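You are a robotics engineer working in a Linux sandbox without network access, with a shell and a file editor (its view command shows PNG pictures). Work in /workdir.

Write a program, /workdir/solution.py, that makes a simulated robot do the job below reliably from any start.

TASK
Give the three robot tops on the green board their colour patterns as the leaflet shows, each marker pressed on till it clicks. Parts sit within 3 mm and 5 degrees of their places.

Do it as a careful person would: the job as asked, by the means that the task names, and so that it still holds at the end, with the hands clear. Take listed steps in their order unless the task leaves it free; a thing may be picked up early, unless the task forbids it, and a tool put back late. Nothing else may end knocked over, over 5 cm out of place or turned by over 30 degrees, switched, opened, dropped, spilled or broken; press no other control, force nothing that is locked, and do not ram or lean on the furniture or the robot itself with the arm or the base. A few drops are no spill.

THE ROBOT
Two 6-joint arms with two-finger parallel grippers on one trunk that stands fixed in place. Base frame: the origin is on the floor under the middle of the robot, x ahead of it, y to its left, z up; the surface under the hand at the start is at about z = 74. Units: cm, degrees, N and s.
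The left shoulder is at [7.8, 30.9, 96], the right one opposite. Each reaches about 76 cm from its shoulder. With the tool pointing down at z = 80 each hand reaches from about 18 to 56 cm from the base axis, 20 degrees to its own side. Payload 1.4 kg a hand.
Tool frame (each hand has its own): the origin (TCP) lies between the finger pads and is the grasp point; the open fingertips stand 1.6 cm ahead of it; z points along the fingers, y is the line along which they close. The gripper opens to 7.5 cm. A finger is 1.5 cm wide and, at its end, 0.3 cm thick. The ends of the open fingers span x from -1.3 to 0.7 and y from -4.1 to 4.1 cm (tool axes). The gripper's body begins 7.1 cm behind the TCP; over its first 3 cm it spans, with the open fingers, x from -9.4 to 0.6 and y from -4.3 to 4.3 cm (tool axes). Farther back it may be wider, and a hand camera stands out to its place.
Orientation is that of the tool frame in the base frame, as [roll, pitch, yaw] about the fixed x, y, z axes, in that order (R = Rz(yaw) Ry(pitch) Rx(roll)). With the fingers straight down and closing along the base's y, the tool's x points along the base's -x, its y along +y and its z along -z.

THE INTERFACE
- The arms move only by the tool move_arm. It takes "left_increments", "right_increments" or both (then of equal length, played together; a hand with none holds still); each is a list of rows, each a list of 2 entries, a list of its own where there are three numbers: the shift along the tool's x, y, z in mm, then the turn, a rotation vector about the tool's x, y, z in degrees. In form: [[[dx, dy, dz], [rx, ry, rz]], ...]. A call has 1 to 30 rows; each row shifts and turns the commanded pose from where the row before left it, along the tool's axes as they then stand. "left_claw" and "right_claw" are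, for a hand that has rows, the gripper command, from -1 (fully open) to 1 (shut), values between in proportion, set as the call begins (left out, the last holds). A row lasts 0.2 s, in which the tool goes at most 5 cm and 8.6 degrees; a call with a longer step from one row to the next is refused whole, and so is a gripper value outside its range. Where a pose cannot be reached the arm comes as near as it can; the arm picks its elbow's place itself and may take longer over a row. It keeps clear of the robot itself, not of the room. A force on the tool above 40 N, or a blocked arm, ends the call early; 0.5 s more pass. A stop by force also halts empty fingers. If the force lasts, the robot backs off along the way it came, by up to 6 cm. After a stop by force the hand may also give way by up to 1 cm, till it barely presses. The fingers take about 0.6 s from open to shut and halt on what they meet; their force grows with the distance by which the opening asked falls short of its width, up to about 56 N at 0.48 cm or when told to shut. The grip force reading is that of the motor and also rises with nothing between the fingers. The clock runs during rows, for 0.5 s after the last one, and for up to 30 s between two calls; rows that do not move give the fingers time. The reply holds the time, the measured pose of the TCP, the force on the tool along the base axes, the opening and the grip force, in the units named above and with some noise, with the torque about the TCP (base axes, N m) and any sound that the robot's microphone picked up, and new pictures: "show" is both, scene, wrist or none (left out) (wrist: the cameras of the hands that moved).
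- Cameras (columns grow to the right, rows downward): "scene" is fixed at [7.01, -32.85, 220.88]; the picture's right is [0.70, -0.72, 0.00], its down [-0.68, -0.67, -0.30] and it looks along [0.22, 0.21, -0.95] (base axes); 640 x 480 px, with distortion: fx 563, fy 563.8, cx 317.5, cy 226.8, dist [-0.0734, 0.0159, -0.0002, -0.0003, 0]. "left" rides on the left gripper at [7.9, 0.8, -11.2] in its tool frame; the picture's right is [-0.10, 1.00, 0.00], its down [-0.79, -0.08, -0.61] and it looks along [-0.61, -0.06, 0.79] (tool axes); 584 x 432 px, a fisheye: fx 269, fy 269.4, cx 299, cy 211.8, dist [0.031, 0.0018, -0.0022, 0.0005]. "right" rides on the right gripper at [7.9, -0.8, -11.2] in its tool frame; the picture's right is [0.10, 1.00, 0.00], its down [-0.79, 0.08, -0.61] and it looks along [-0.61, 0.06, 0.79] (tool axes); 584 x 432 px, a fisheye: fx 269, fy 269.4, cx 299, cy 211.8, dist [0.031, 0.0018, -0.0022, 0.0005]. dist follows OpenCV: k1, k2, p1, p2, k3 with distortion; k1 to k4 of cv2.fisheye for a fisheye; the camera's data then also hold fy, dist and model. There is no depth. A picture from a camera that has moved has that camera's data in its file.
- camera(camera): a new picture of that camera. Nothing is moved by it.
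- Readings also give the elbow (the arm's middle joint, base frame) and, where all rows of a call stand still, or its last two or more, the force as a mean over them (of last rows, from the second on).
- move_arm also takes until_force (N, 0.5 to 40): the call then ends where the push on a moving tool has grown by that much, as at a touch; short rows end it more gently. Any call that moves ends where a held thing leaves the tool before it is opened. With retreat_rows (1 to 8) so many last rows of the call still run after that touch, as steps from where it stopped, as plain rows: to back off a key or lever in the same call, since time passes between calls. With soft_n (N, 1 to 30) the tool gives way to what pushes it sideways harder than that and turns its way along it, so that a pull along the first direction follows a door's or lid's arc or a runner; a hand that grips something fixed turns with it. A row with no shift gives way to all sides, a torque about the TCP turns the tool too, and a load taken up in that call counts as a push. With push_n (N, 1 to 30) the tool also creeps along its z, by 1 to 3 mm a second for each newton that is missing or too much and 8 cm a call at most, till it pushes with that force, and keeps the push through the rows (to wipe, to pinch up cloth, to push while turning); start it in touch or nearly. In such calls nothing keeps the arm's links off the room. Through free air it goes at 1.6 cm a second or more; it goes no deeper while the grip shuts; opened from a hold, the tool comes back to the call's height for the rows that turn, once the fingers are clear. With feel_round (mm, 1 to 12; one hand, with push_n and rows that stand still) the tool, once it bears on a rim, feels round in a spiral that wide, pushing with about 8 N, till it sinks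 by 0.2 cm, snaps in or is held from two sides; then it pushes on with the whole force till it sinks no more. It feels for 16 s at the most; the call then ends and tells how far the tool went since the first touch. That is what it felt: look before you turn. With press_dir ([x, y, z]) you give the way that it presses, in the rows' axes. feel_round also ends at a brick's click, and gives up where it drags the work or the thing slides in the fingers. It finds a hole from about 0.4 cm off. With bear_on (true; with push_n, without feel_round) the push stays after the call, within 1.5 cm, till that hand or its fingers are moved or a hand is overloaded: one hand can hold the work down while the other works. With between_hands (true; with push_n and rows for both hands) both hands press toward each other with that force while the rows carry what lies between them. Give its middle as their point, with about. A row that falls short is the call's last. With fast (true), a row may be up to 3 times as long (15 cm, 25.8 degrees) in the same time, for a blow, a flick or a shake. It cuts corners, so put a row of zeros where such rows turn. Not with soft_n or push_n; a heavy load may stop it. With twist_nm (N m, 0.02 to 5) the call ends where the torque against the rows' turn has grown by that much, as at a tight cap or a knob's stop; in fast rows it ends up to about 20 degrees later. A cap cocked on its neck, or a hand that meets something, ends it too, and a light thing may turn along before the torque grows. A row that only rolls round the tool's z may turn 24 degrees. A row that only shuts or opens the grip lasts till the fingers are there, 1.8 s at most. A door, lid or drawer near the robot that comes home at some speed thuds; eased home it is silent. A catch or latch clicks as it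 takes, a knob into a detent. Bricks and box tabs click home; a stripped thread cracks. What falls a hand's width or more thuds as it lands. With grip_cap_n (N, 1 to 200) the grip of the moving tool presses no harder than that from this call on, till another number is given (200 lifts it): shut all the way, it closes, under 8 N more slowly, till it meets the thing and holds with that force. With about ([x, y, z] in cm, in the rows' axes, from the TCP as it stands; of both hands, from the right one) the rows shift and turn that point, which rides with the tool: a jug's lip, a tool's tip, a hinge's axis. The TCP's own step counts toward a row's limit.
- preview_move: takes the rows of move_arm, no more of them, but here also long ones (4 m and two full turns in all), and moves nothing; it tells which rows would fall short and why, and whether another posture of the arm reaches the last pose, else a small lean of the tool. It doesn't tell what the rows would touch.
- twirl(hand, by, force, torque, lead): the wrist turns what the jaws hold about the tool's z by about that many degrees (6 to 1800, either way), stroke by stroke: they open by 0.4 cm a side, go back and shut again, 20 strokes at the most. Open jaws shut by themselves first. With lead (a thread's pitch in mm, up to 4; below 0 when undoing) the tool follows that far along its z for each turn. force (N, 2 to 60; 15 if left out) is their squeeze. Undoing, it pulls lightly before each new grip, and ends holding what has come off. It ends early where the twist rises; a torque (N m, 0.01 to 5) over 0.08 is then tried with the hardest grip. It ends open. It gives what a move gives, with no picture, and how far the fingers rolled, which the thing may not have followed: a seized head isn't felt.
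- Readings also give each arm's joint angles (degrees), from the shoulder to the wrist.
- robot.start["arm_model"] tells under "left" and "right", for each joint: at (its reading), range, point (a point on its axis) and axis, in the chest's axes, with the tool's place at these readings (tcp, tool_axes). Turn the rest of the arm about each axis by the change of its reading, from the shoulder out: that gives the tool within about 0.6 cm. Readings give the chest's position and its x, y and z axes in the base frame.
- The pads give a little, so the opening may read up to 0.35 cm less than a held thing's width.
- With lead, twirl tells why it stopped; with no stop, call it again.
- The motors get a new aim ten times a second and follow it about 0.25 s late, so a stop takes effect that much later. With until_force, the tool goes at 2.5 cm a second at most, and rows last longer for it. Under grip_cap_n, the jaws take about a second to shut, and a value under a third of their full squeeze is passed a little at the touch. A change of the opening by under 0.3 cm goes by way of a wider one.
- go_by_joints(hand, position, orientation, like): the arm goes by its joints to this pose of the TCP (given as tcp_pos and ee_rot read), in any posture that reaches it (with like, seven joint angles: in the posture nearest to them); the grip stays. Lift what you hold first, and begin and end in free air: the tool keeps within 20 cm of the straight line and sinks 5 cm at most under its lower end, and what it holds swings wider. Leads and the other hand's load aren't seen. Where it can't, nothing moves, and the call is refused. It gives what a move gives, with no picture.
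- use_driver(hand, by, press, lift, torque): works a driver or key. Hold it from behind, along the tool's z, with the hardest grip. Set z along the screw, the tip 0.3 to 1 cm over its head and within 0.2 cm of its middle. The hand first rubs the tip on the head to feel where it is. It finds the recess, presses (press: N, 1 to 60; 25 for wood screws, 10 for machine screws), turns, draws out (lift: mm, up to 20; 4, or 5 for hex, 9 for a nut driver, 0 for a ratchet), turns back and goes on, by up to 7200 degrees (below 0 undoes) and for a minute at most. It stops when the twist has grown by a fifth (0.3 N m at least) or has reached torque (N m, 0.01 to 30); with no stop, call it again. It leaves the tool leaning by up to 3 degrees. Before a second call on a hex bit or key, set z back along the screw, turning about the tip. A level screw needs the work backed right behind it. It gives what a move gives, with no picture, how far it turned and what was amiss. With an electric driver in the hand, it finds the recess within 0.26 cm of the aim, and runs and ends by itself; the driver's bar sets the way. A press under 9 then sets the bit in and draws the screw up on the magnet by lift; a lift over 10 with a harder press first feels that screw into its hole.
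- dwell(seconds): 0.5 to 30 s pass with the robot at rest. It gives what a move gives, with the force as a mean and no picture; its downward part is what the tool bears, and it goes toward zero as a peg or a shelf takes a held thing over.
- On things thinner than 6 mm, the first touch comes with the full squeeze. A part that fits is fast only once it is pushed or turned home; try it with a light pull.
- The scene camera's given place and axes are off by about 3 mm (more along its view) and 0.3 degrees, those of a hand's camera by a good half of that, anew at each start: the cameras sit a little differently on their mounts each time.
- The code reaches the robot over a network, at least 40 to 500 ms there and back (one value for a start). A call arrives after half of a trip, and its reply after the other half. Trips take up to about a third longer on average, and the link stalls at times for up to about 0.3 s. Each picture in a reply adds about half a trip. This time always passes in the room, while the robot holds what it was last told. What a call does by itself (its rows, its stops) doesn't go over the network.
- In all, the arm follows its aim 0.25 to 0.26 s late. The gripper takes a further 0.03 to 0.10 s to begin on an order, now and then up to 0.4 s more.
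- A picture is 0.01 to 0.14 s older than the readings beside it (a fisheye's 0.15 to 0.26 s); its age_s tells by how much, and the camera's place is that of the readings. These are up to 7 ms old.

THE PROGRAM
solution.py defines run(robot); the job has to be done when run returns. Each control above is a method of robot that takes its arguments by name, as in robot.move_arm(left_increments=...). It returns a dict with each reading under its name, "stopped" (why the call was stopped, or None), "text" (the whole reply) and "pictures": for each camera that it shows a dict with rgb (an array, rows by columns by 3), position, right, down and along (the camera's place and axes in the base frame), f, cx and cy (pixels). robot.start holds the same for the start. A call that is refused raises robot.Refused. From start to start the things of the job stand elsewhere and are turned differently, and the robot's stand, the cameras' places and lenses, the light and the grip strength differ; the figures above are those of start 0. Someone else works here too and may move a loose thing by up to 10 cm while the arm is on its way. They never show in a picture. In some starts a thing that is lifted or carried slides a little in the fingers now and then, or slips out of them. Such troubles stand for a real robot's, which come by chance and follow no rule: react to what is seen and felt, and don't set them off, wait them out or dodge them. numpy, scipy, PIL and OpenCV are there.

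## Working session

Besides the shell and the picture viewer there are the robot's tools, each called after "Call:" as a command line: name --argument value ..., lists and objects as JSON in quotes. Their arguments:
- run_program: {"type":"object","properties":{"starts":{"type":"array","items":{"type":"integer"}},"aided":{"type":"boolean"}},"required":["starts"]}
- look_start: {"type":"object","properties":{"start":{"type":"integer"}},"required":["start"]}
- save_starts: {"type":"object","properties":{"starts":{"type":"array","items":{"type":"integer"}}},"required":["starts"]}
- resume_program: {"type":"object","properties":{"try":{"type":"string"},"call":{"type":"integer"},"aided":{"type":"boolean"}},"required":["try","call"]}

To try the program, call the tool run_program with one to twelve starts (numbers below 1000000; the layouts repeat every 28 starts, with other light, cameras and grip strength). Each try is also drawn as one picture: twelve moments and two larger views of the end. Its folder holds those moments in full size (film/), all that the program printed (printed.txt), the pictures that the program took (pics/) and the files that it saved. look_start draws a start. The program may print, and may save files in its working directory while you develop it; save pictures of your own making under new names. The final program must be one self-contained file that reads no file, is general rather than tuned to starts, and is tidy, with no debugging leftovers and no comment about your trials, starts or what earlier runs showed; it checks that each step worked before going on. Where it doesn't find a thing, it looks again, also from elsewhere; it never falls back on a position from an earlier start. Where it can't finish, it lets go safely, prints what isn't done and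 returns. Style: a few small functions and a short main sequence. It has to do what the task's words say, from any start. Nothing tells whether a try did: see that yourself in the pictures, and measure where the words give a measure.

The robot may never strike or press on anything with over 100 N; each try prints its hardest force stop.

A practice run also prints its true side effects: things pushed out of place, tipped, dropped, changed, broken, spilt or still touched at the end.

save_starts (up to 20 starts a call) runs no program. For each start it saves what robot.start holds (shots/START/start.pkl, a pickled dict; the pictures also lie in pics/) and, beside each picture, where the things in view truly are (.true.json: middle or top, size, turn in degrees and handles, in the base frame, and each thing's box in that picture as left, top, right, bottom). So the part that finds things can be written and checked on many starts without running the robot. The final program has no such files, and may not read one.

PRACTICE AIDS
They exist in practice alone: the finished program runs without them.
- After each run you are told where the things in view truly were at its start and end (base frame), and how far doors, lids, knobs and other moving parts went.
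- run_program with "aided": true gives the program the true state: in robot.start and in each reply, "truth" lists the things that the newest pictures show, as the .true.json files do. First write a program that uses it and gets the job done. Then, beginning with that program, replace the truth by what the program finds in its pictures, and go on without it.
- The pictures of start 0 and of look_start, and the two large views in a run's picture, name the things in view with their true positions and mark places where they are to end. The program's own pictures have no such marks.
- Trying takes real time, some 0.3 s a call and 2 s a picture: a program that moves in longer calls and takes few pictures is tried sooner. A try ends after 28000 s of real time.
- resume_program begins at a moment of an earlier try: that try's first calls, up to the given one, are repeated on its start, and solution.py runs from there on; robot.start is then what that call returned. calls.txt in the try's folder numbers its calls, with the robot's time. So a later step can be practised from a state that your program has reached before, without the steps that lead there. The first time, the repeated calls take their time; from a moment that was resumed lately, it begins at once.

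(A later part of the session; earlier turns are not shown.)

```bash
cd /workdir && cat src/e_plan.py src/f_work.py; cat dev.py; cat build.sh; cat plansim.py
```

```text
# ---------------------------------------------------------------- choosing arm and grip

TILTS = (-22, -13, -4, 5, 12, 20, 25, 30, 35, 40, 45, 49, 52, 55)
STEEPEST_PLACING = 30
HEADINGS = np.arange(-90, 91, 10)
TIP_GAP = 0.3                # by which the fingertips stay above the held marker's underside
TIP_CORNERS = np.array([[0.7, 0, 1.6], [-0.8, 0, 1.6]])
# Balls round the camera, the ends of the finger rail, the gripper's body and the wrist motor.
HULL = np.array([[8.5, 0, -12, 1.6], [-0.5, 4.8, -8, 1.6], [-0.5, -4.8, -8, 1.6], [-7.5, 0, -8, 3], [-11.5, 0, -16.6, 3.5]])
# Where a marker may be laid down, in the board's frame: before the board and beside it.
SPOTS = np.array([(x, y, LOOSE_Z) for x, y in [*product((-14.5, -19), range(-36, 37, 4)),
                                               *product((-8, 0, 8), (-39, -33, 33, 39))]])


def grip_point(tilt):
    """Where in the tool's frame a marker's middle is when the fingertips just clear its ground."""
    axes = attitude(0, tilt)
    point = axes @ [np.clip(tilt / 30, -1, 1) * 0.45 - 0.05, 0, 1.6]
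    point[2] = (TIP_CORNERS @ axes.T)[:, 2].min() + 0.5 - TIP_GAP
    return axes.T @ point


def lowest_tip(axes):
    return min(TIP_CORNERS, key=lambda corner: corner @ axes[2])


def hand_room(table, tool):
    """Least distance of the hand's bulk from table, board, the robot's stand and the leaflet."""
    balls = apply(tool, HULL[:, :3])
    x, y, z = balls.T
    foot = max(table.board[0, 3] + 13, tool[0, 3] + 4)
    gaps = (z - TABLE_Z + 0.8, np.maximum(table.off_board(balls), z - PERCHED_Z) + 0.8,
            np.max([x - 16.2, z - 86.2, np.abs(y) - 46], axis=0), np.hypot(x - 6, np.abs(y) - 30) - 7,
            0.87 * (foot - x) + 0.49 * (z - TABLE_Z))
    return (np.min(gaps, axis=0) - HULL[:, 3]).min()


def finger_room(table, axes, target, radius):
    """Least distance of the open fingers from what lies round the target."""
    ahead = np.cross(axes[:, 1], UP)
    tips = np.array([target + side * (radius + 1.2) * axes[:, 1] + along * ahead
                     for side, along in product((-1, 1), (-0.7, 0.7))])
    things = [(marker.centre, RADIUS[marker.colour]) for marker in table.loose]
    things += [(slot.seat, RADIUS[slot.colour] if slot.filled else 0.5) for slot in table.slots]
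    centres, sizes = (np.array(column) for column in zip(*things))
    others = np.linalg.norm((centres - target)[:, :2], axis=1) > 1.0
    gaps = np.linalg.norm(tips[:, None, :2] - centres[others, :2], axis=2) - sizes[others]
    edge = table.off_board(tips).min() if table.off_board(target) > 0 else np.inf
    return min(gaps.min(), edge) - 0.3


def best_attitude(table, arm, target, tilt, radius, caprice=0.0):
    """Cost and tool axes of the best way to have a marker at the target; the cost is infinite if none is."""
    bearing = np.degrees(np.arctan2(*(target - arm.base)[1::-1]))
    best, point = (np.inf, None), grip_point(tilt)
    for heading in sorted(HEADINGS, key=abs):
        cost = ((tilt - 10) / 12)**2 + (heading / 40)**2
        if cost > best[0] or target[1] * arm.side < -24:
            break
        axes = attitude(bearing + heading, tilt)
        tool = placed(axes, point, target)
        joints = arm.joints_for(tool)
        slack = min((joints - LOW).min(), (HIGH - joints).min())
        short = np.linalg.norm((arm.tool_at(joints, arm.error) - tool)[:3, 3])
        if slack > 0 or (tilt == TILTS[-1] and heading == 0 and short < 3):     # at full stretch, grip what it reaches
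            rooms = np.array([slack / 20, hand_room(table, tool) / 2.5, finger_room(table, axes, target, radius) / 1.2])
            cost += np.maximum(1 - rooms, 0)**2 @ [10, 8, 6] + caprice * CHANCE.uniform()
            if rooms[1] > -0.2 and rooms[2] > -0.8 and cost < best[0]:
                best = cost, axes
    return best


def direct_ways(table, source, slot, caprice=0.0):
    """All (cost, arm, tilt) by which a marker can go from the source to the slot in one grip."""
    ways = [(sum(best_attitude(table, arm, target, tilt, RADIUS[slot.colour], caprice)[0] for target in (source, slot.seat)),
             arm, tilt) for arm, tilt in product(table.arms, TILTS) if tilt <= STEEPEST_PLACING]
    return [way for way in ways if way[0] < 24]


def choose_grip(table, marker, slot, caprice):
    """The arm and tilt to take a marker with, and whether it can then go straight to the slot."""
    direct = direct_ways(table, marker.centre, slot, caprice) if slot else []
    ways = direct or [(best_attitude(table, arm, marker.centre, tilt, RADIUS[marker.colour], caprice)[0], arm, tilt)
                      for arm, tilt in product(table.arms, TILTS)]
    cost, arm, tilt = min(ways, key=lambda way: way[0])
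    if cost == np.inf:
        marker.spurned += 1
        raise Setback(f"a {marker.colour} marker is out of reach")
    return arm, tilt, bool(direct)


def choose_spot(table, arm, slot):
    """A free place on the table for the held marker, handy for the slot, and the tool axes there."""
    radius, ways = RADIUS[arm.held.colour], []
    level = min(TILTS, key=lambda tilt: abs(tilt - arm.held.tilt))
    tilts = [tilt for tilt in TILTS if abs(tilt - level) <= 24 and tilt <= STEEPEST_PLACING]
    for spot in apply(table.board, SPOTS):
        if all(np.linalg.norm(marker.centre - spot) > radius + RADIUS[marker.colour] + 1.5 for marker in table.loose):
            cost, axes = min(((cost + abs(tilt - level) / 5, axes) for tilt in tilts
                              for cost, axes in [best_attitude(table, arm, spot, tilt, radius)]), key=lambda way: way[0])
            if cost < np.inf:
                onward = [way[0] for way in direct_ways(table, spot, slot)] if slot else [0]
                ways.append((cost + min(onward, default=40 + abs(spot[1]) / 2) + np.linalg.norm(spot - arm.tool[:3, 3]) / 20,
                             spot, axes))
    if not ways:
        raise Setback("there is no free place on the table")
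    return min(ways, key=lambda way: way[0])[1:]


# ---------------------------------------------------------------- handling a marker

def hover(arm, axes, point, target, **options):
    """Travel until a point of the tool is at a target in free air, and take a picture there."""
    arm.travel(placed(axes, point, target + RUN_UP_HEIGHT * UP), **options)
    arm.approach(axes, point, target, look=True)


def look_after(table, arm):
    """Take in the newest picture and make sure that the fingers still hold their marker."""
    if abs(arm.width - 2 * RADIUS[arm.held.colour] + 0.1) > 0.45:
        arm.held = None
        raise Setback("the marker is not between the fingers")
    table.observe(arm)


def feel_ground(arm, axes, point, target):
    """Touch the ground lightly with the open fingertips; returns how far above its expected level it is."""
    expected = apply(placed(axes, point, target), lowest_tip(axes))[2] - TIP_GAP
    for depth in (0.8, 1.4):
        if arm.approach(axes, point, target - depth * UP, free=False)[2] > 0.35:
            break
    return apply(arm.tool, lowest_tip(axes))[2] - expected


def pick(table, arm, marker, tilt, caprice):
    """Come down round a loose marker and grip it with the fingertips just clear of the ground."""
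    radius, point, planned = RADIUS[marker.colour], grip_point(tilt), marker.centre
    axes = best_attitude(table, arm, planned, tilt, radius, caprice)[1]
    hover(arm, axes, point, planned + 3.0 * UP, opening=2 * radius + 1.8)
    if marker not in table.observe(arm):
        table.loose.remove(marker)
        raise Setback(f"a {marker.colour} marker is not where it was")
    if np.linalg.norm(marker.centre - planned) > 1.5:
        raise Setback(f"a {marker.colour} marker lies elsewhere than planned")
    arm.steady(axes, point, marker.centre + 1.6 * UP, within=0.25)
    ground = feel_ground(arm, axes, point, marker.centre)
    if ground > 0.85:
        raise Setback(f"the fingers met something beside a {marker.colour} marker")
    arm.steady(axes, point, marker.centre + ground * UP, within=[0.3, 0.3, 0.12])
    table.loose.remove(marker)
    arm.held = Held(marker.colour, apply(np.linalg.inv(arm.tool), marker.centre) * [1, 0, 1], arm.tool[2, :3])
    arm.play([], opening=0, rest=6, look=True)
    look_after(table, arm)
    if arm.fix >= 6 and tilt <= STEEPEST_PLACING and table.off_board(marker.centre) > radius:
        arm.held_rests_at(LOOSE_Z, 0.3)


def let_go(table, arm):
    """Ease off, open the fingers, rise and look; returns the marker's entry in the map."""
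    marker = Marker(arm.held.colour, apply(arm.tool, arm.held.centre), 1.0)
    arm.follow([arm.joints], rest=1)
    arm.held = None
    table.loose.append(marker)
    arm.play([], opening=2 * RADIUS[marker.colour] + 1.4, rest=3)
    arm.rise(4.0, look=True)
    table.observe(arm)
    return marker


def set_down(table, arm, slot):
    """Lay the held marker on a free place of the table."""
    spot, axes = choose_spot(table, arm, slot)
    hover(arm, axes, arm.held.centre, spot + 3.5 * UP)
    look_after(table, arm)
    radius = RADIUS[arm.held.colour]
    if any(np.linalg.norm(marker.centre - spot) < radius + RADIUS[marker.colour] + 0.5 for marker in table.loose):
        raise Setback("the chosen place is taken")
    rim = radius * np.linalg.norm((axes @ arm.held.normal)[:2])
    tips = (arm.held.centre - lowest_tip(axes)) @ axes[2] - 0.5
    arm.approach(axes, arm.held.centre, spot + (max(rim, tips) - 0.1) * UP, free=False)
    let_go(table, arm)


def press(arm, forces, look=False):
    """Push straight down, harder and harder, until a click is heard."""
    for force in forces:
        arm.follow([arm.joints], push=force, rest=3, look=look)
        if arm.clicked:
            break


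def find_hole(table, arm, slot, axes):
    """Lower the held marker on the stud and push; where it stands on the stud's tip, aim anew."""
    for attempt in range(8):
        axes = attitude(np.degrees(np.arctan2(-axes[0, 1], axes[1, 1])), arm.held.tilt)
        aim = slot.seat + CHANCE.normal(0, 0.04 * max(attempt - 2, 0), 3) * [1, 1, 0]
        arm.steady(axes, arm.held.centre, aim + 1.3 * UP, within=[0.12, 0.12, 0.3])
        arm.approach(axes, arm.held.centre, aim + 0.3 * UP, free=False)
        press(arm, [6], look=True)
        look_after(table, arm)
        off = apply(arm.tool, arm.held.centre) - slot.seat
        if arm.clicked or np.abs(off).max() < 0.3:
            return
        if np.abs(off).max() < 0.9:
            arm.held_rests_at(PERCHED_Z, 0.6)
    raise Setback(f"the hole was not found at the {slot.name}")


def press_from_above(table, arm, slot, axes):
    """Press a marker that has dropped onto its stud with the shut fingertips."""
    arm.approach(axes, lowest_tip(axes), slot.seat + 2.5 * UP, opening=0)
    arm.approach(axes, lowest_tip(axes), slot.seat + 0.2 * UP, free=False)
    press(arm, [7, 13, 19])
    arm.rise(4.0)


def fit(table, arm, slot):
    """Put the held marker on the slot's stud and press it until it clicks."""
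    axes = best_attitude(table, arm, slot.seat, arm.held.tilt, RADIUS[slot.colour])[1]
    if axes is None:
        raise Setback(f"the {slot.name} is out of reach in this grip")
    hover(arm, axes, arm.held.centre, slot.seat + 2.2 * UP)
    look_after(table, arm)
    if arm.fix < 4:
        raise Setback("the studs are not seen")
    arm.clicked = False
    find_hole(table, arm, slot, axes)
    if arm.clicked:
        arm.held_rests_at(SEATED_Z, 0.7)
    else:
        press(arm, [11, 17])
    marker = let_go(table, arm)
    if not arm.clicked and np.linalg.norm(marker.centre - slot.seat) < 0.6:
        press_from_above(table, arm, slot, axes)
    if not arm.clicked:
        raise Setback(f"no click was heard at the {slot.name}")
    slot.filled = True
    table.loose.remove(marker)


# ---------------------------------------------------------------- the job

def work_on(table, slot, caprice):
    """Take one step towards filling the slot: clear the board, look for a marker, or move one."""
    for arm in table.arms:
        if arm.held:
            return set_down(table, arm, slot if arm.held.colour == slot.colour else None)
    if any(table.missing(colour) > 0 for colour in RADIUS):
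        search(table)
    strays = [marker for marker in table.loose if table.off_board(marker.centre) < 0 and marker.spurned < 3]
    markers = strays or [marker for marker in table.loose if marker.colour == slot.colour]
    if not markers:
        raise Setback(f"no {slot.colour} marker is found")
    marker = max(markers, key=lambda marker: marker.centre[1] - 100 * marker.spurned)
    arm, tilt, direct = choose_grip(table, marker, None if strays else slot, caprice)
    park(arm.other)
    pick(table, arm, marker, tilt, caprice)
    return fit(table, arm, slot) if direct else None


def fill(table, slot):
    setbacks = 0
    for _ in range(24):
        try:
            work_on(table, slot, caprice=min(2 * setbacks, 8))
        except Setback as setback:
            setbacks += 1
            print(f"Trying again: {setback}.")
        if slot.filled or setbacks > 10:
            return


def run(robot):
    arms = [Arm(robot, "left"), Arm(robot, "right")]
    arms[0].other, arms[1].other = arms[::-1]
    table = find_board(arms)
    for slot in table.slots:
        fill(table, slot)
    for arm in arms:
        park(arm)
    for slot in table.slots:
        if not slot.filled:
            print(f"Not done: the {slot.colour} marker at the {slot.name}.")


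# ================================================================ development only
import pickle, time as _time, traceback, builtins
np.set_printoptions(precision=2,suppress=True,linewidth=200)
LOG=[]; TRACE=[]; STAT={}
def T(*a): TRACE.append(f'[{len(LOG)-1:3d}] '+' '.join(str(x) for x in a))
def print(*a): T('PRINT',*a); builtins.print(*a)
def slim(r):
    r=dict(r); r['pictures']={c:{k:v for k,v in p.items() if k!='rgb'} for c,p in (r.get('pictures') or {}).items()}; return r
class Spy:
    def __init__(s,robot): s._r=robot; s.start=robot.start; s.Refused=robot.Refused; LOG.append(('start',{},slim(robot.start)))
    def __getattr__(s,n):
        def f(**k):
            r=getattr(s._r,n)(**k); LOG.append((n,k,slim(r)))
            if 'out of reach' in r['text']: T('   SHORT',[v for a,v in r.items() if 'out of reach' in a])
            extra={a:b for a,b in r.items() if not a.startswith(('left','right','chest','stopped in')) and a not in('pictures','text','truth','time_s','taken','stops so far') and b is not None}
            if extra: T('   !!',extra)
            return r
        return f
def true_near(arm,p):
    t=[t for t in arm.reply.get('truth') or [] if 'marker' in t['name']]
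    if not t: return ''
    t=min(t,key=lambda t:np.linalg.norm(np.array(t['centre'])-p)); return f"true {t['centre']} {t['tilt']}"
_observe=Table.observe
def observe(self,arm):
    p=arm.tool[:3,3]; shown=_observe(self,arm); s=f'  see {arm.name[0]} fix {arm.fix} shown {len(shown)} jump {np.linalg.norm(arm.tool[:3,3]-p):.2f} w {arm.width}'
    F=arm.reply.get(arm.name+'_mean force')
    if arm.held:
        c=apply(arm.tool,arm.held.centre); sl=min(self.slots,key=lambda s:np.linalg.norm(s.seat-c))
        s+=f' held {arm.held.centre} t {arm.held.tilt:.1f} sc {arm.scale[arm.held.colour]:.3f} off {c-sl.seat if np.linalg.norm(c-sl.seat)<5 else c} F {F} {true_near(arm,c)}'
    elif STAT.get('m') in self.loose:
        m=STAT['m']; s+=f" m {m.centre} e {m.error:.2f} {'' if m in shown else 'UNSEEN'} off {apply(arm.tool,grip_point(STAT['tilt']))-m.centre} F {F} {true_near(arm,m.centre)}"
    T(s); return shown
Table.observe=observe
_approach=Arm.approach
def approach(self,axes,point,target,free=True,**k):
    m=_approach(self,axes,point,target,free,**k); T(f"    appr {'free' if free else 'TOUCH'} z {target[2]:.2f} miss {m} F {self.reply.get(self.name+'_mean force')}"); return m
Arm.approach=approach
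_feel=feel_ground
def feel_ground(*a):
    g=_feel(*a); T(f'   ground {g:.2f}'); return g
_fb=find_board
def find_board(arms):
    t=_fb(arms); T('board',t.board[:2,3],[a.error for a in arms],{c:t.missing(c) for c in RADIUS}); return t
def wrap(name,say):
    f=globals()[name]
    def g(*a,**k): T(name,say(*a,**k)); STAT[name]=STAT.get(name,0)+1; return f(*a,**k)
    globals()[name]=g
def _p(table,arm,m,tilt,*a): STAT['m']=m; STAT['tilt']=tilt; return f'{arm.name} {m.colour} {m.centre} tilt {tilt} t={arm.reply["time_s"]}'
wrap('pick',_p); wrap('fit',lambda t,a,s:f'{s.name} {s.seat}'); wrap('set_down',lambda *a:''); wrap('press_from_above',lambda *a:'')
wrap('press',lambda a,f,**k:f); wrap('search',lambda t:{c:t.missing(c) for c in RADIUS}); wrap('let_go',lambda *a:'')
_run=run
def run(robot):
    t0=_time.time()
    try: _run(Spy(robot))
    except Exception: T(traceback.format_exc()); raise
    finally:
        pickle.dump(LOG,open('log.pkl','wb')); open('trace.txt','w').write('\n'.join(TRACE)+'\n')
        builtins.print({k:v for k,v in STAT.items() if k not in('m','tilt')},'real',round(_time.time()-t0),'pics',sum(bool(r['pictures']) for _,_,r in LOG))
#!/bin/sh
cd /workdir
cat src/a_geometry.py src/b_vision.py src/c_arm.py src/d_world.py src/e_plan.py src/f_work.py > core.py
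if [ "$1" = final ]; then cp core.py solution.py; else cat core.py dev.py > solution.py; fi
python -c "import solution"
import pickle,time,sys,numpy as np
from core import *
np.set_printoptions(precision=0,suppress=True,linewidth=170)
LAY=pickle.load(open('tmp/layouts.pkl','rb'))
class R: start=pickle.load(open('shots/0/start.pkl','rb'))
for k in map(int,sys.argv[1:]):
    (bx,by),ms=LAY[k]; t0=time.time()
    arms=[Arm(R,'left'),Arm(R,'right')]; 
    for a in arms: a.error=np.array([-1.6,0,.3,-4,0,0.])
    T=Table(pose([bx,by,0]),arms); T.loose=[Marker(c,p,0.1) for c,p in ms]; log=[]
    for slot in T.slots:
        for it in range(5):
            c=[m for m in T.loose if m.colour==slot.colour]
            if not c: log.append('none'); slot.filled=True; break
            m=max(c,key=lambda m:m.centre[1]-100*m.spurned)
            try: arm,tilt,direct=choose_grip(T,m,slot,0)
            except Setback as e: log.append(f'FAIL{m.centre}'); continue
            cost,ax=best_attitude(T,arm,m.centre,tilt,RADIUS[m.colour]); T.loose.remove(m)
            if direct:
                c2=best_attitude(T,arm,slot.seat,tilt,RADIUS[m.colour])[0]
                log.append(f'{arm.name[0]}{tilt}'+(f'({cost:.0f}+{c2:.0f})' if cost+c2>10 else '')); slot.filled=True; break
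            arm.held=Held(m.colour,grip_point(tilt),ax[2]); arm.joints=arm.joints_for(placed(ax,grip_point(tilt),m.centre))
            spot,_=choose_spot(T,arm,slot); arm.held=None; T.loose.append(Marker(m.colour,spot,.1))
            log.append(f'<{arm.name[0]}{tilt}({cost:.0f}) {m.centre[:2]}>{spot[:2]}>')
    print(k,(bx,round(by)),len(log),round(time.time()-t0),'s',*log,flush=True)
```

```bash
cd /workdir && sed -i 's/abs(tilt - level) <= 24 and/abs(tilt - level) <= 25 and/' src/e_plan.py && ./build.sh && (python plansim.py 2 3 5 8 10 > tmp/p1.txt & python plansim.py 14 15 23 27 > tmp/p2.txt; wait; cat tmp/p1.txt tmp/p2.txt)
```

```text
2 (49.5, 6) 17 26 s l12 l12 l20 l12 l12 l12 l25 <l55(30) [77. 26.]>[58. 39.]> l25 r25 <r35(5) [ 68. -30.]>[ 58. -33.]> r12 r12 r20 r12 r12 r12
3 (49.5, -14) 17 25 s l30 l20 l25 l12 l12 r25 r20 <l12(0) [57. 19.]>[35. 10.]> r12 r12 r12 r12 r25 r12 <r45(9) [ 64. -60.]>[ 50. -53.]> r12 none
5 (49.5, 2) 16 14 s l12 l12 l12 l12 l25 l12 l20 r25 <r45(9) [ 71. -28.]>[ 35. -10.]> l12 r12 r12 r12 r12 r12 r25
8 (39.5, -9) 16 13 s <l40(6) [68. 20.]>[40. 30.]> l12 l12 l12 l12 l-4 l20 l20 r5 r-4 r12 r5 r20 r-4 r20 r12
10 (49.5, -9) 17 20 s l12 l12 l30 l12 l12 r12 <r35(6) [62. -4.]>[35. -5.]> r20 <l12(0) [39. 24.]>[30. 19.]> r20 r12 r12 r12 r30 r20 r20 r12
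14 (44.5, -4) 17 25 s l5 l12 l12 <l40(6) [70. 26.]>[52. 29.]> l12 r12 r12 <l52(13) [73. 19.]>[52. 29.]> l20 r30 l12 r20 r12 r5 r12 r12 r12
15 (44.5, -15) 17 19 s <l40(6) [68. 18.]>[36. 18.]> l12 l12 l20 l12 l12 r12 r12 r12 r12 r12 r12 r5 <r35(4) [ 65. -48.]>[ 52. -48.]> r12 r12 r12
23 (49.5, -13) 18 31 s l12 l20 <l40(6) [69. 26.]>[58. 26.]> l25 l12 r12 r12 <l12(5) [50. 16.]>[35. 15.]> r20 r12 l20 r12 r12 <r52(15) [ 71. -51.]>[ 50. -52.]> r12 r12 r12 r20
27 (49.5, -5) 16 11 s l12 l12 l20 l12 l12 r12 r25 r20 l12 r30 r12 r12 r12 r12 <r45(9) [ 71. -36.]>[ 50. -38.]> r12
```

Call:
run_program --starts '[2]' --aided true

```text
start 2: the program ran to its end; ended at 1073 s after 402 calls; force stops 1, the hardest at 40 N; side effects: none; picture: runs/014_start2/film.png
truly, at the start (base frame, cm): team marker middle [36.6, -9.8, 74.5], turned -5.0 degrees; number marker middle [63.6, 28.4, 74.5], turned 63.0 degrees; number marker middle [31.7, -27.6, 74.5], turned 52.0 degrees; number marker middle [76.6, 25.7, 74.5], turned -175.0 degrees; number marker middle [27.6, -4.5, 74.5], turned 9.0 degrees; team marker middle [29.7, 15.0, 74.5], turned 36.0 degrees; number marker middle [36.4, 50.6, 74.5], turned 166.0 degrees; number marker middle [67.9, -30.5, 74.5], turned -157.0 degrees; number marker middle [33.9, 40.2, 74.5], turned -8.0 degrees; number marker middle [51.9, 38.9, 74.5], turned -121.0 degrees; team marker middle [32.8, 26.4, 74.5], turned -4.0 degrees; number marker middle [48.2, -36.7, 74.5], turned -176.0 degrees; number marker middle [29.4, -11.8, 74.5], turned 115.0 degrees; number marker middle [56.0, 49.9, 74.5], turned -96.0 degrees; number marker middle [40.9, -31.4, 74.5], turned 147.0 degrees
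truly, at the end (base frame, cm): team marker middle [49.8, -12.3, 76.4], turned 4.0 degrees; number marker middle [55.3, 9.5, 76.4], turned 83.0 degrees; number marker middle [31.7, -27.6, 74.5], turned 52.0 degrees; number marker middle [76.6, 25.7, 74.5], turned -175.0 degrees; number marker middle [55.3, -8.8, 76.4], turned -28.0 degrees; team marker middle [49.8, 6.0, 76.4], turned 40.0 degrees; number marker middle [55.3, 27.8, 76.4], turned 128.0 degrees; number marker middle [67.9, -30.5, 74.5], turned -157.0 degrees; number marker middle [46.3, 29.8, 76.4], turned -37.0 degrees; number marker middle [46.3, 18.8, 76.4], turned -127.0 degrees; team marker middle [49.8, 24.3, 76.4], turned -2.0 degrees; number marker middle [48.2, -36.7, 74.5], turned -176.0 degrees; number marker middle [55.3, -15.8, 76.4], turned 95.0 degrees; number marker middle [55.3, 20.8, 76.4], turned -127.0 degrees; number marker middle [46.3, -17.8, 76.4], turned 166.0 degrees
ers met something beside a green marker.
Trying again: the fingers met something beside a green marker.
Trying again: the fingers met something beside a green marker.
Trying again: the fingers met something beside a green marker.
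Trying again: the fingers met something beside a green marker.
Trying again: the fingers met something beside a green marker.
Trying again: the fingers met something beside a green marker.
Trying again: the left arm fell short.
Trying again: the left arm fell short.
Trying again: the left arm fell short.
Trying again: the left arm fell short.
Trying again: the left arm fell short.
Trying again: the left arm fell short.
Trying again: the fingers met something beside a green marker.
Trying again: the left arm fell short.
Trying again: the fingers met something beside a green marker.
Trying again: the left arm fell short.
Trying again: the fingers met something beside a green marker.
Trying again: the fingers met something beside a green marker.
Trying again: the left arm fell short.
Trying again: the fingers met something beside a green marker.
Trying again: the left arm fell short.
Trying again: the fingers met something beside a green marker.
Trying again: the fingers met something beside a green marker.
Trying again: the left arm fell short.
Trying again: a green marker is not where it was.
Trying again: the left arm fell short.
Trying again: the left arm fell short.
Trying again: the left arm fell short.
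Trying again: the fingers met something beside a green marker.
Trying again: the fingers met something beside a green marker.
Trying again: the left arm fell short.
Trying again: the left arm fell short.
Trying again: stopped in row 3 (left hand): the force on the tool passed its limit at 40 N (the readings are from after the stop); the commanded pose is now the measured one.
Trying again: the fingers met something beside a green marker.
Trying again: the fingers met something beside a green marker.
Trying again: the fingers met something beside a green marker.
Trying again: the fingers met something beside a green marker.
Trying again: the left arm fell short.
Trying again: the left arm fell short.
Not done: the green marker at the far right of the middle top.
Not done: the green marker at the near left of the middle top.
Not done: the green marker at the near right of the middle top.
Not done: the green marker at the near left of the right top.
{'pick': 53, 'fit': 11, 'press': 17, 'let_go': 11, 'search': 4} real 1157 pics 110
```

```bash
cd /workdir && cat tr.py; head -150 runs/014_start2/trace.txt | cut -c1-220
```

```text
import sys,re
f=sys.argv[1]; a=int(sys.argv[2]) if len(sys.argv)>2 else 0; b=int(sys.argv[3]) if len(sys.argv)>3 else 9999; brief=len(sys.argv)>4
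import glob
for l in open(glob.glob(f'runs/{f}*/trace.txt')[0]):
    m=re.match(r'\[ *(\d+)\]',l)
    if not m or not a<=int(m.group(1))<=b: continue
    l=re.sub(r'"(left|right) joints allow[^\]]*\],? ?','',l.rstrip())
    if l.endswith('{}') or (brief and ' see ' in l): continue
    l=re.sub(r' +',' ',l).replace('[ ','[').replace(' ]',']').replace(' (the readings are from after the stop); the commanded pose is now the measured one','')
    print(l[:175])
[  6] board [50.14  5.88] [array([-1.38,  0.34,  0.12, -3.93, -0.57,  1.07]), array([-0.93,  0.13,  0.41, -2.65, -0.45, -0.45])] {'green': 0, 'pink': 0, 'blue': 0, 'yellow': 0}
[  7] pick left blue [33.32 26.29 74.44] tilt 12 t=11.9
[  9]     appr free z 77.44 miss [ 0.03  0.1  -0.1 ] F [-3.73, -0.2, 1.2]
[  9]   see l fix 14 shown 7 jump 0.43 w 6.82 m [33.05 26.3  74.49] e 0.10  off [0.22 0.01 3.27] F [-3.73, -0.2, 1.2] true [32.8, 26.4, 74.5] 0
[ 10]     appr free z 76.09 miss [-0.03 -0.02  0.02] F [-3.54, -0.17, 1.54]
[ 11]     appr TOUCH z 73.69 miss [-0.26 -0.    0.74] F [-6.26, -0.45, 12.28]
[ 11]    ground 0.24
[ 12]     appr free z 74.73 miss [ 0.17 -0.02  0.01] F [-3.06, -0.2, 1.83]
[ 13]   see l fix 9 shown 5 jump 0.05 w 4.9 held [ 0.41 -0.24  1.68] t 12.4 sc 0.990 off [33.01 26.01 74.55] F [-2.9, -0.15, 1.7] true [32.8, 26.1, 74.5] 0
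[ 13] fit centre of the left top [50.16 24.18 76.4 ]
[ 15]     appr free z 78.60 miss [ 0.04 -0.15 -0.01] F [-6.48, 0.52, 0.37]
[ 15]   see l fix 14 shown 2 jump 0.31 w 4.9 held [ 0.44 -0.23  1.64] t 12.4 sc 0.991 off [ 0.11 -0.04  1.97] F [-6.48, 0.52, 0.37] true [49.9, 24.3, 78.5] 0
[ 16]     appr free z 77.70 miss [-0.05  0.04 -0.03] F [-6.34, 0.08, 0.67]
[ 17]     appr TOUCH z 76.70 miss [-0.13  0.11  0.16] F [-6.3, 0.57, 1.55]
[ 17] press [6]
[ 18]   see l fix 12 shown 2 jump 0.09 w 4.9 held [ 0.43 -0.23  1.67] t 12.4 sc 0.991 off [-0.08  0.1   0.47] F [-2.66, 0.32, 3.84] true [49.6, 24.4, 77.0] 0
[ 19]     appr free z 77.70 miss [ 0.05  0.07 -0.02] F [-6.84, 0.71, 0.99]
[ 20]     appr TOUCH z 76.70 miss [-0.11  0.03  0.25] F [-6.76, 0.37, 2.07]
[ 20] press [6]
[ 21]   see l fix 12 shown 2 jump 0.02 w 4.9 held [ 0.48 -0.23  1.58] t 12.4 sc 0.984 off [-0.16  0.05  0.55] F [-3.21, 0.31, 4.03] true [49.6, 24.3, 77.0] 0
[ 22]     appr free z 77.70 miss [-0.16 -0.05  0.07] F [-6.19, 0.0, 0.52]
[ 23]     appr free z 77.70 miss [-0.01 -0.03 -0.13] F [-6.62, 0.5, 0.67]
[ 24]     appr TOUCH z 76.70 miss [-0.01 -0.03  0.08] F [-6.88, 0.3, 1.22]
[ 24] press [6]
[ 25]   see l fix 11 shown 2 jump 0.04 w 4.9 held [ 0.5  -0.22  1.53] t 12.4 sc 0.981 off [-0.08  0.01  0.1 ] F [-3.45, 0.47, 2.86] true [49.8, 24.3, 76.5] 0
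[ 25] press [11, 17]
[ 26]    !! {'heard': 'snap'}
[ 26] let_go 
[ 29]   see l fix 16 shown 4 jump 0.15 w 6.36
[ 29] pick left green [36.71 50.7  74.45] tilt 12 t=79.5
[ 31]     appr free z 77.45 miss [0.04 0.19 0.06] F [-3.65, -2.98, 0.8]
[ 31]   see l fix 7 shown 5 jump 0.60 w 5.77 m [36.76 50.71 74.49] e 0.13  off [-0.31 -0.13  3.44] F [-3.65, -2.98, 0.8] true [36.4, 50.6, 74.5] 0
[ 32]     appr free z 76.09 miss [-0.1  -0.08  0.08] F [-3.71, -2.81, 1.45]
[ 33]     appr TOUCH z 73.69 miss [-0.01 -0.01  0.91] F [-4.83, -4.73, 8.65]
[ 33]    ground 0.41
[ 34]     appr free z 74.90 miss [-0.02  0.02 -0.07] F [-3.57, -2.17, 1.41]
[ 35]   see l fix 5 shown 4 jump 0.04 w 3.85 held [ 0.27 -0.24  1.67] t 11.9 sc 0.990 off [36.96 50.51 74.64] F [-3.43, -2.35, 1.42] true [36.7, 50.4, 74.5] 0
[ 35] fit far left of the left top [55.64 27.67 76.4 ]
[ 37]     appr free z 78.60 miss [ 0.1   0.   -0.09] F [-8.76, 0.17, 0.01]
[ 37]   see l fix 11 shown 4 jump 0.23 w 3.85 held [ 0.28 -0.25  1.71] t 11.9 sc 0.990 off [-0.09 -0.04  2.2 ] F [-8.76, 0.17, 0.01] true [55.1, 27.8, 78.8] 0
[ 38]     appr free z 77.70 miss [-0.09 -0.03  0.12] F [-9.23, -0.18, 0.59]
[ 39]     appr TOUCH z 76.70 miss [-0.01  0.    0.04] F [-9.2, 0.19, 0.36]
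[ 39] press [6]
[ 40]    !! {'heard': 'snap'}
[ 40]   see l fix 8 shown 3 jump 0.12 w 3.85 held [ 0.25 -0.23  1.64] t 11.9 sc 0.990 off [ 0.08  0.05 -0.07] F [-5.01, -0.14, 2.21] true [55.3, 27.8, 76.4] 0
[ 40] let_go 
[ 43]   see l fix 12 shown 5 jump 0.15 w 5.46
[ 43] pick left pink [56.49 50.   74.48] tilt 20 t=117.1
[ 45]     appr free z 77.48 miss [-0.01 -0.01  0.04] F [-7.3, -3.27, 0.8]
[ 45]   see l fix 4 shown 4 jump 0.37 w 5.78 m [56.49 50.05 74.52] e 0.17  off [-0.21 -0.27  3.23] F [-7.3, -3.27, 0.8] true [56.0, 49.9, 74.5] 0
[ 46]     appr free z 76.12 miss [-0.1  -0.02 -0.  ] F [-8.76, -3.54, 0.66]
[ 47]     appr TOUCH z 73.72 miss [0.07 0.1  0.86] F [-10.81, -4.47, 4.66]
[ 47]    ground 0.36
[ 48]     appr free z 74.88 miss [ 0.06  0.01 -0.02] F [-7.97, -3.19, 1.23]
[ 49]   see l fix 3 shown 3 jump 0.10 w 3.9 held [ 0.54 -0.24  1.6 ] t 20.2 sc 0.990 off [56.37 49.83 74.74] F [-8.11, -3.27, 1.3] true [56.1, 49.7, 74.5] 0
[ 49] fit far right of the left top [55.63 20.67 76.4 ]
[ 51]     appr free z 78.60 miss [0.   0.05 0.04] F [-8.0, 1.39, 0.65]
[ 51]   see l fix 12 shown 2 jump 0.11 w 3.9 held [ 0.62 -0.23  1.48] t 20.2 sc 0.990 off [-0.01  0.12  2.29] F [-8.0, 1.39, 0.65] true [55.3, 20.9, 78.7] 0
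[ 52]     appr free z 77.70 miss [-0.04 -0.04  0.08] F [-7.68, 1.18, 0.71]
[ 53]     appr TOUCH z 76.70 miss [-0.02  0.03 -0.2 ] F [-8.58, 1.13, 0.68]
[ 53] press [6]
[ 54]   see l fix 9 shown 1 jump 0.11 w 3.9 held [ 0.61 -0.24  1.52] t 20.2 sc 0.990 off [0.02 0.02 0.03] F [-2.16, 0.13, 3.73] true [55.3, 20.8, 76.5] 1
[ 54] press [11, 17]
[ 55]    !! {'heard': 'snap'}
[ 55] let_go 
[ 58]   see l fix 15 shown 4 jump 0.20 w 5.37
[ 58] pick left pink [34.17 40.18 74.5 ] tilt 12 t=155.9
[ 60]     appr free z 77.50 miss [ 0.18  0.04 -0.03] F [-2.96, -1.67, 1.25]
[ 60]   see l fix 7 shown 1 jump 0.47 w 5.76 m [34.18 40.12 74.47] e 0.13  off [ 0.02 -0.24  3.28] F [-2.96, -1.67, 1.25] true [33.9, 40.2, 74.5] 0
[ 61]     appr free z 76.07 miss [-0.03 -0.04 -0.09] F [-3.41, -1.37, 1.43]
[ 62]     appr TOUCH z 73.67 miss [-0.23 -0.09  0.68] F [-5.64, -2.5, 8.92]
[ 62]    ground 0.19
[ 63]     appr free z 74.66 miss [-0.04 -0.04  0.05] F [-3.35, -1.7, 1.5]
[ 64]   see l fix 7 shown 1 jump 0.11 w 3.92 held [ 0.1  -0.26  1.84] t 12.0 sc 0.990 off [34.69 39.95 74.46] F [-3.59, -1.91, 2.1] true [34.3, 40.0, 74.5] 1
[ 64] fit near left of the left top [46.67 29.66 76.4 ]
[ 66]     appr free z 78.60 miss [-0.04  0.02  0.03] F [-5.6, -0.41, 0.69]
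[ 66]   see l fix 12 shown 2 jump 0.27 w 3.92 held [ 0.2  -0.24  1.67] t 12.0 sc 0.989 off [-0.03 -0.11  2.55] F [-5.6, -0.41, 0.69] true [46.3, 29.7, 79.0] 0
[ 67]     appr free z 77.70 miss [ 0.19 -0.04 -0.02] F [-5.44, -0.64, 1.02]
[ 68]     appr free z 77.70 miss [-0.19  0.07 -0.08] F [-5.52, -0.3, 0.59]
[ 69]     appr free z 77.70 miss [ 0.17 -0.04  0.03] F [-5.66, -0.29, 0.49]
[ 70]     appr free z 77.70 miss [ 0.03 -0.02 -0.01] F [-5.39, -0.28, 0.47]
[ 71]     appr TOUCH z 76.70 miss [-0.03  0.03  0.  ] F [-5.68, -0.14, 0.87]
[ 71] press [6]
[ 72]   see l fix 12 shown 1 jump 0.04 w 3.92 held [ 0.17 -0.25  1.71] t 12.0 sc 0.989 off [-0.01  0.04  0.03] F [-1.2, -0.2, 2.92] true [46.3, 29.8, 76.5] 0
[ 72] press [11, 17]
[ 73]    !! {'heard': 'snap'}
[ 73] let_go 
[ 76]   see l fix 13 shown 3 jump 0.09 w 5.39
[ 76] pick left green [52.25 38.81 74.45] tilt 12 t=202.1
[ 78]     appr free z 77.45 miss [-0.15  0.08 -0.05] F [-7.51, -1.64, 0.7]
[ 78]   see l fix 6 shown 2 jump 0.35 w 5.78 m [52.27 38.87 74.47] e 0.14  off [-0.44 -0.09  3.12] F [-7.51, -1.64, 0.7] true [51.9, 38.9, 74.5] 0
[ 79]     appr free z 76.07 miss [0.01 0.   0.09] F [-6.41, -1.23, 1.19]
[ 80]     appr TOUCH z 73.67 miss [-0.    0.    0.76] F [-8.47, -2.11, 4.95]
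[ 80]    ground 0.26
[ 81]     appr free z 74.73 miss [-0.01 -0.05 -0.01] F [-6.62, -1.28, 1.57]
[ 82]   see l fix 4 shown 0 jump 0.06 w 3.86 held [ 0.2  -0.24  1.76] t 11.9 sc 0.986 off [52.36 38.61 74.52] F [-6.74, -1.65, 1.49] true [52.0, 38.7, 74.5] 0
[ 82] fit near right of the left top [46.66 18.7  76.4 ]
[ 84]     appr free z 78.60 miss [0.01 0.08 0.09] F [-5.94, 0.9, 0.44]
[ 84]   see l fix 13 shown 1 jump 0.14 w 3.86 held [ 0.26 -0.24  1.68] t 11.9 sc 0.986 off [-0.11  0.22  2.39] F [-5.94, 0.9, 0.44] true [46.2, 19.0, 78.9] 0
[ 85]     appr free z 77.70 miss [ 0.01  0.01 -0.01] F [-5.48, 1.33, 0.64]
[ 86]     appr TOUCH z 76.70 miss [ 0.01 -0.02 -0.04] F [-5.38, 1.23, 0.81]
[ 86] press [6]
[ 87]    !! {'heard': 'snap'}
[ 87]   see l fix 10 shown 1 jump 0.09 w 3.86 held [ 0.23 -0.24  1.71] t 11.9 sc 0.986 off [ 0.03  0.06 -0.1 ] F [-3.97, 0.8, 2.37] true [46.3, 18.8, 76.4] 0
[ 87] let_go 
[ 90]   see l fix 14 shown 2 jump 0.11 w 5.44
[ 90] pick left yellow [30.01 14.73 74.46] tilt 12 t=237.7
[ 92]     appr free z 77.46 miss [-0.03 -0.04  0.01] F [-3.3, 1.65, 1.13]
[ 92]   see l fix 13 shown 5 jump 0.34 w 6.83 m [30.11 14.98 74.46] e 0.11  off [ 0.2  -0.18  2.99] F [-3.3, 1.65, 1.13] true [29.7, 15.0, 74.5] 0
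[ 93]     appr free z 76.06 miss [ 0.13 -0.07  0.04] F [-3.8, 1.41, 1.62]
[ 94]     appr TOUCH z 73.66 miss [-0.14  0.07  0.59] F [-4.54, 2.89, 8.62]
[ 94]    ground 0.09
[ 95]     appr free z 74.55 miss [-0.03 -0.   -0.  ] F [-3.16, 1.36, 1.99]
[ 96]   see l fix 10 shown 5 jump 0.02 w 4.86 held [ 0.06 -0.25  1.78] t 12.0 sc 0.990 off [30.08 14.65 74.32] F [-3.11, 1.03, 2.32] true [29.6, 14.7, 74.5] 0
[ 96] fit centre of the middle top [50.14  5.88 76.4 ]
[ 98]     appr free z 78.60 miss [ 0.03  0.04 -0.11] F [-7.63, 3.5, 0.34]
[ 98]   see l fix 15 shown 4 jump 0.22 w 4.86 held [ 0.19 -0.24  1.58] t 12.0 sc 0.985 off [-0.28  0.14  2.13] F [-7.63, 3.5, 0.34] true [49.6, 6.1, 78.5] 0
[ 99]     appr free z 77.70 miss [-0.04  0.05  0.08] F [-8.16, 4.09, 0.04]
[100]     appr TOUCH z 76.70 miss [-0.03  0.03  0.07] F [-7.49, 3.69, 0.83]
[100] press [6]
[101]    !! {'heard': 'snap'}
[101]   see l fix 13 shown 3 jump 0.11 w 4.86 held [ 0.15 -0.24  1.63] t 12.0 sc 0.985 off [ 0.01  0.04 -0.03] F [-4.18, 1.84, 3.8] true [49.8, 6.0, 76.4] 0
[101] let_go 
[104]   see l fix 17 shown 5 jump 0.17 w 6.45
[104] pick left pink [63.97 28.26 74.47] tilt 25 t=274.2
[106]     appr free z 77.47 miss [0.62 0.05 0.8 ] F [-2.96, 0.07, 1.69]
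[106]   see l fix 3 shown 2 jump 0.85 w 5.85 m [63.98 28.28 74.46] e 0.19  off [-0.17 -0.1   4.15] F [-2.96, 0.07, 1.69] true [63.6, 28.4, 74.5] 0
[107]     appr free z 76.06 miss [-0.27 -0.02 -0.35] F [-4.06, -0.31, 1.05]
[108]     appr free z 76.06 miss [ 0.    0.01 -0.72] F [-0.58, -0.3, 0.5]
[109]     appr free z 76.06 miss [0.05 0.04 0.56] F [-1.39, 0.19, 1.86]
[110]     appr free z 76.06 miss [-0.39  0.   -0.74] F [-3.45, 0.03, 1.39]
[111]     appr TOUCH z 73.66 miss [ 1.11 -0.17  1.48] F [-0.16, -0.24, 2.93]
[111]    ground 0.96
[111] PRINT Trying again: the fingers met something beside a pink marker.
[111] pick left pink [63.98 28.28 74.46] tilt 30 t=295.0
[113]     appr free z 77.46 miss [-0.07  0.02  0.17] F [-9.72, -0.6, 0.71]
[113]   see l fix 7 shown 1 jump 0.44 w 5.85 m [63.96 28.27 74.45] e 0.15  off [-0.38 -0.09  3.45] F [-9.72, -0.6, 0.71] true [63.6, 28.4, 74.5] 0
[114]     appr free z 76.05 miss [-0.14  0.02  0.03] F [-10.44, -0.67, 0.69]
[115]     appr TOUCH z 73.65 miss [0.26 0.06 0.68] F [-7.32, -0.28, 2.84]
[115]    ground 0.18
[116]     appr free z 74.63 miss [-0.05 -0.06  0.05] F [-10.43, -0.49, 1.49]
[117]   see l fix 5 shown 0 jump 0.13 w 3.84 held [ 0.45 -0.26  1.81] t 29.7 sc 0.989 off [63.83 28.06 74.51] F [-9.42, -0.62, 1.42] true [63.5, 28.1, 74.5] 0
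[117] fit far left of the middle top [55.62  9.37 76.4 ]
[119]     appr free z 78.60 miss [-0.06  0.06  0.03] F [-6.38, 2.26, 0.81]
[119]   see l fix 13 shown 2 jump 0.18 w 3.84 held [ 0.56 -0.25  1.67] t 29.7 sc 0.989 off [-0.34  0.14  2.42] F [-6.38, 2.26, 0.81] true [55.0, 9.6, 78.9] 1
[120]     appr free z 77.70 miss [-0.   -0.04  0.03] F [-6.88, 2.77, 0.99]
[121]     appr TOUCH z 76.70 miss [-0.06  0.09 -0.02] F [-6.88, 2.29, 0.79]
[121] press [6]
[122]    !! {'heard': 'snap'}
[122]   see l fix 10 shown 2 jump 0.13 w 3.84 held [ 0.53 -0.24  1.69] t 29.7 sc 0.989 off [ 0.01  0.04 -0.05] F [-6.13, 2.64, 3.76] true [55.3, 9.5, 76.4] 0
```

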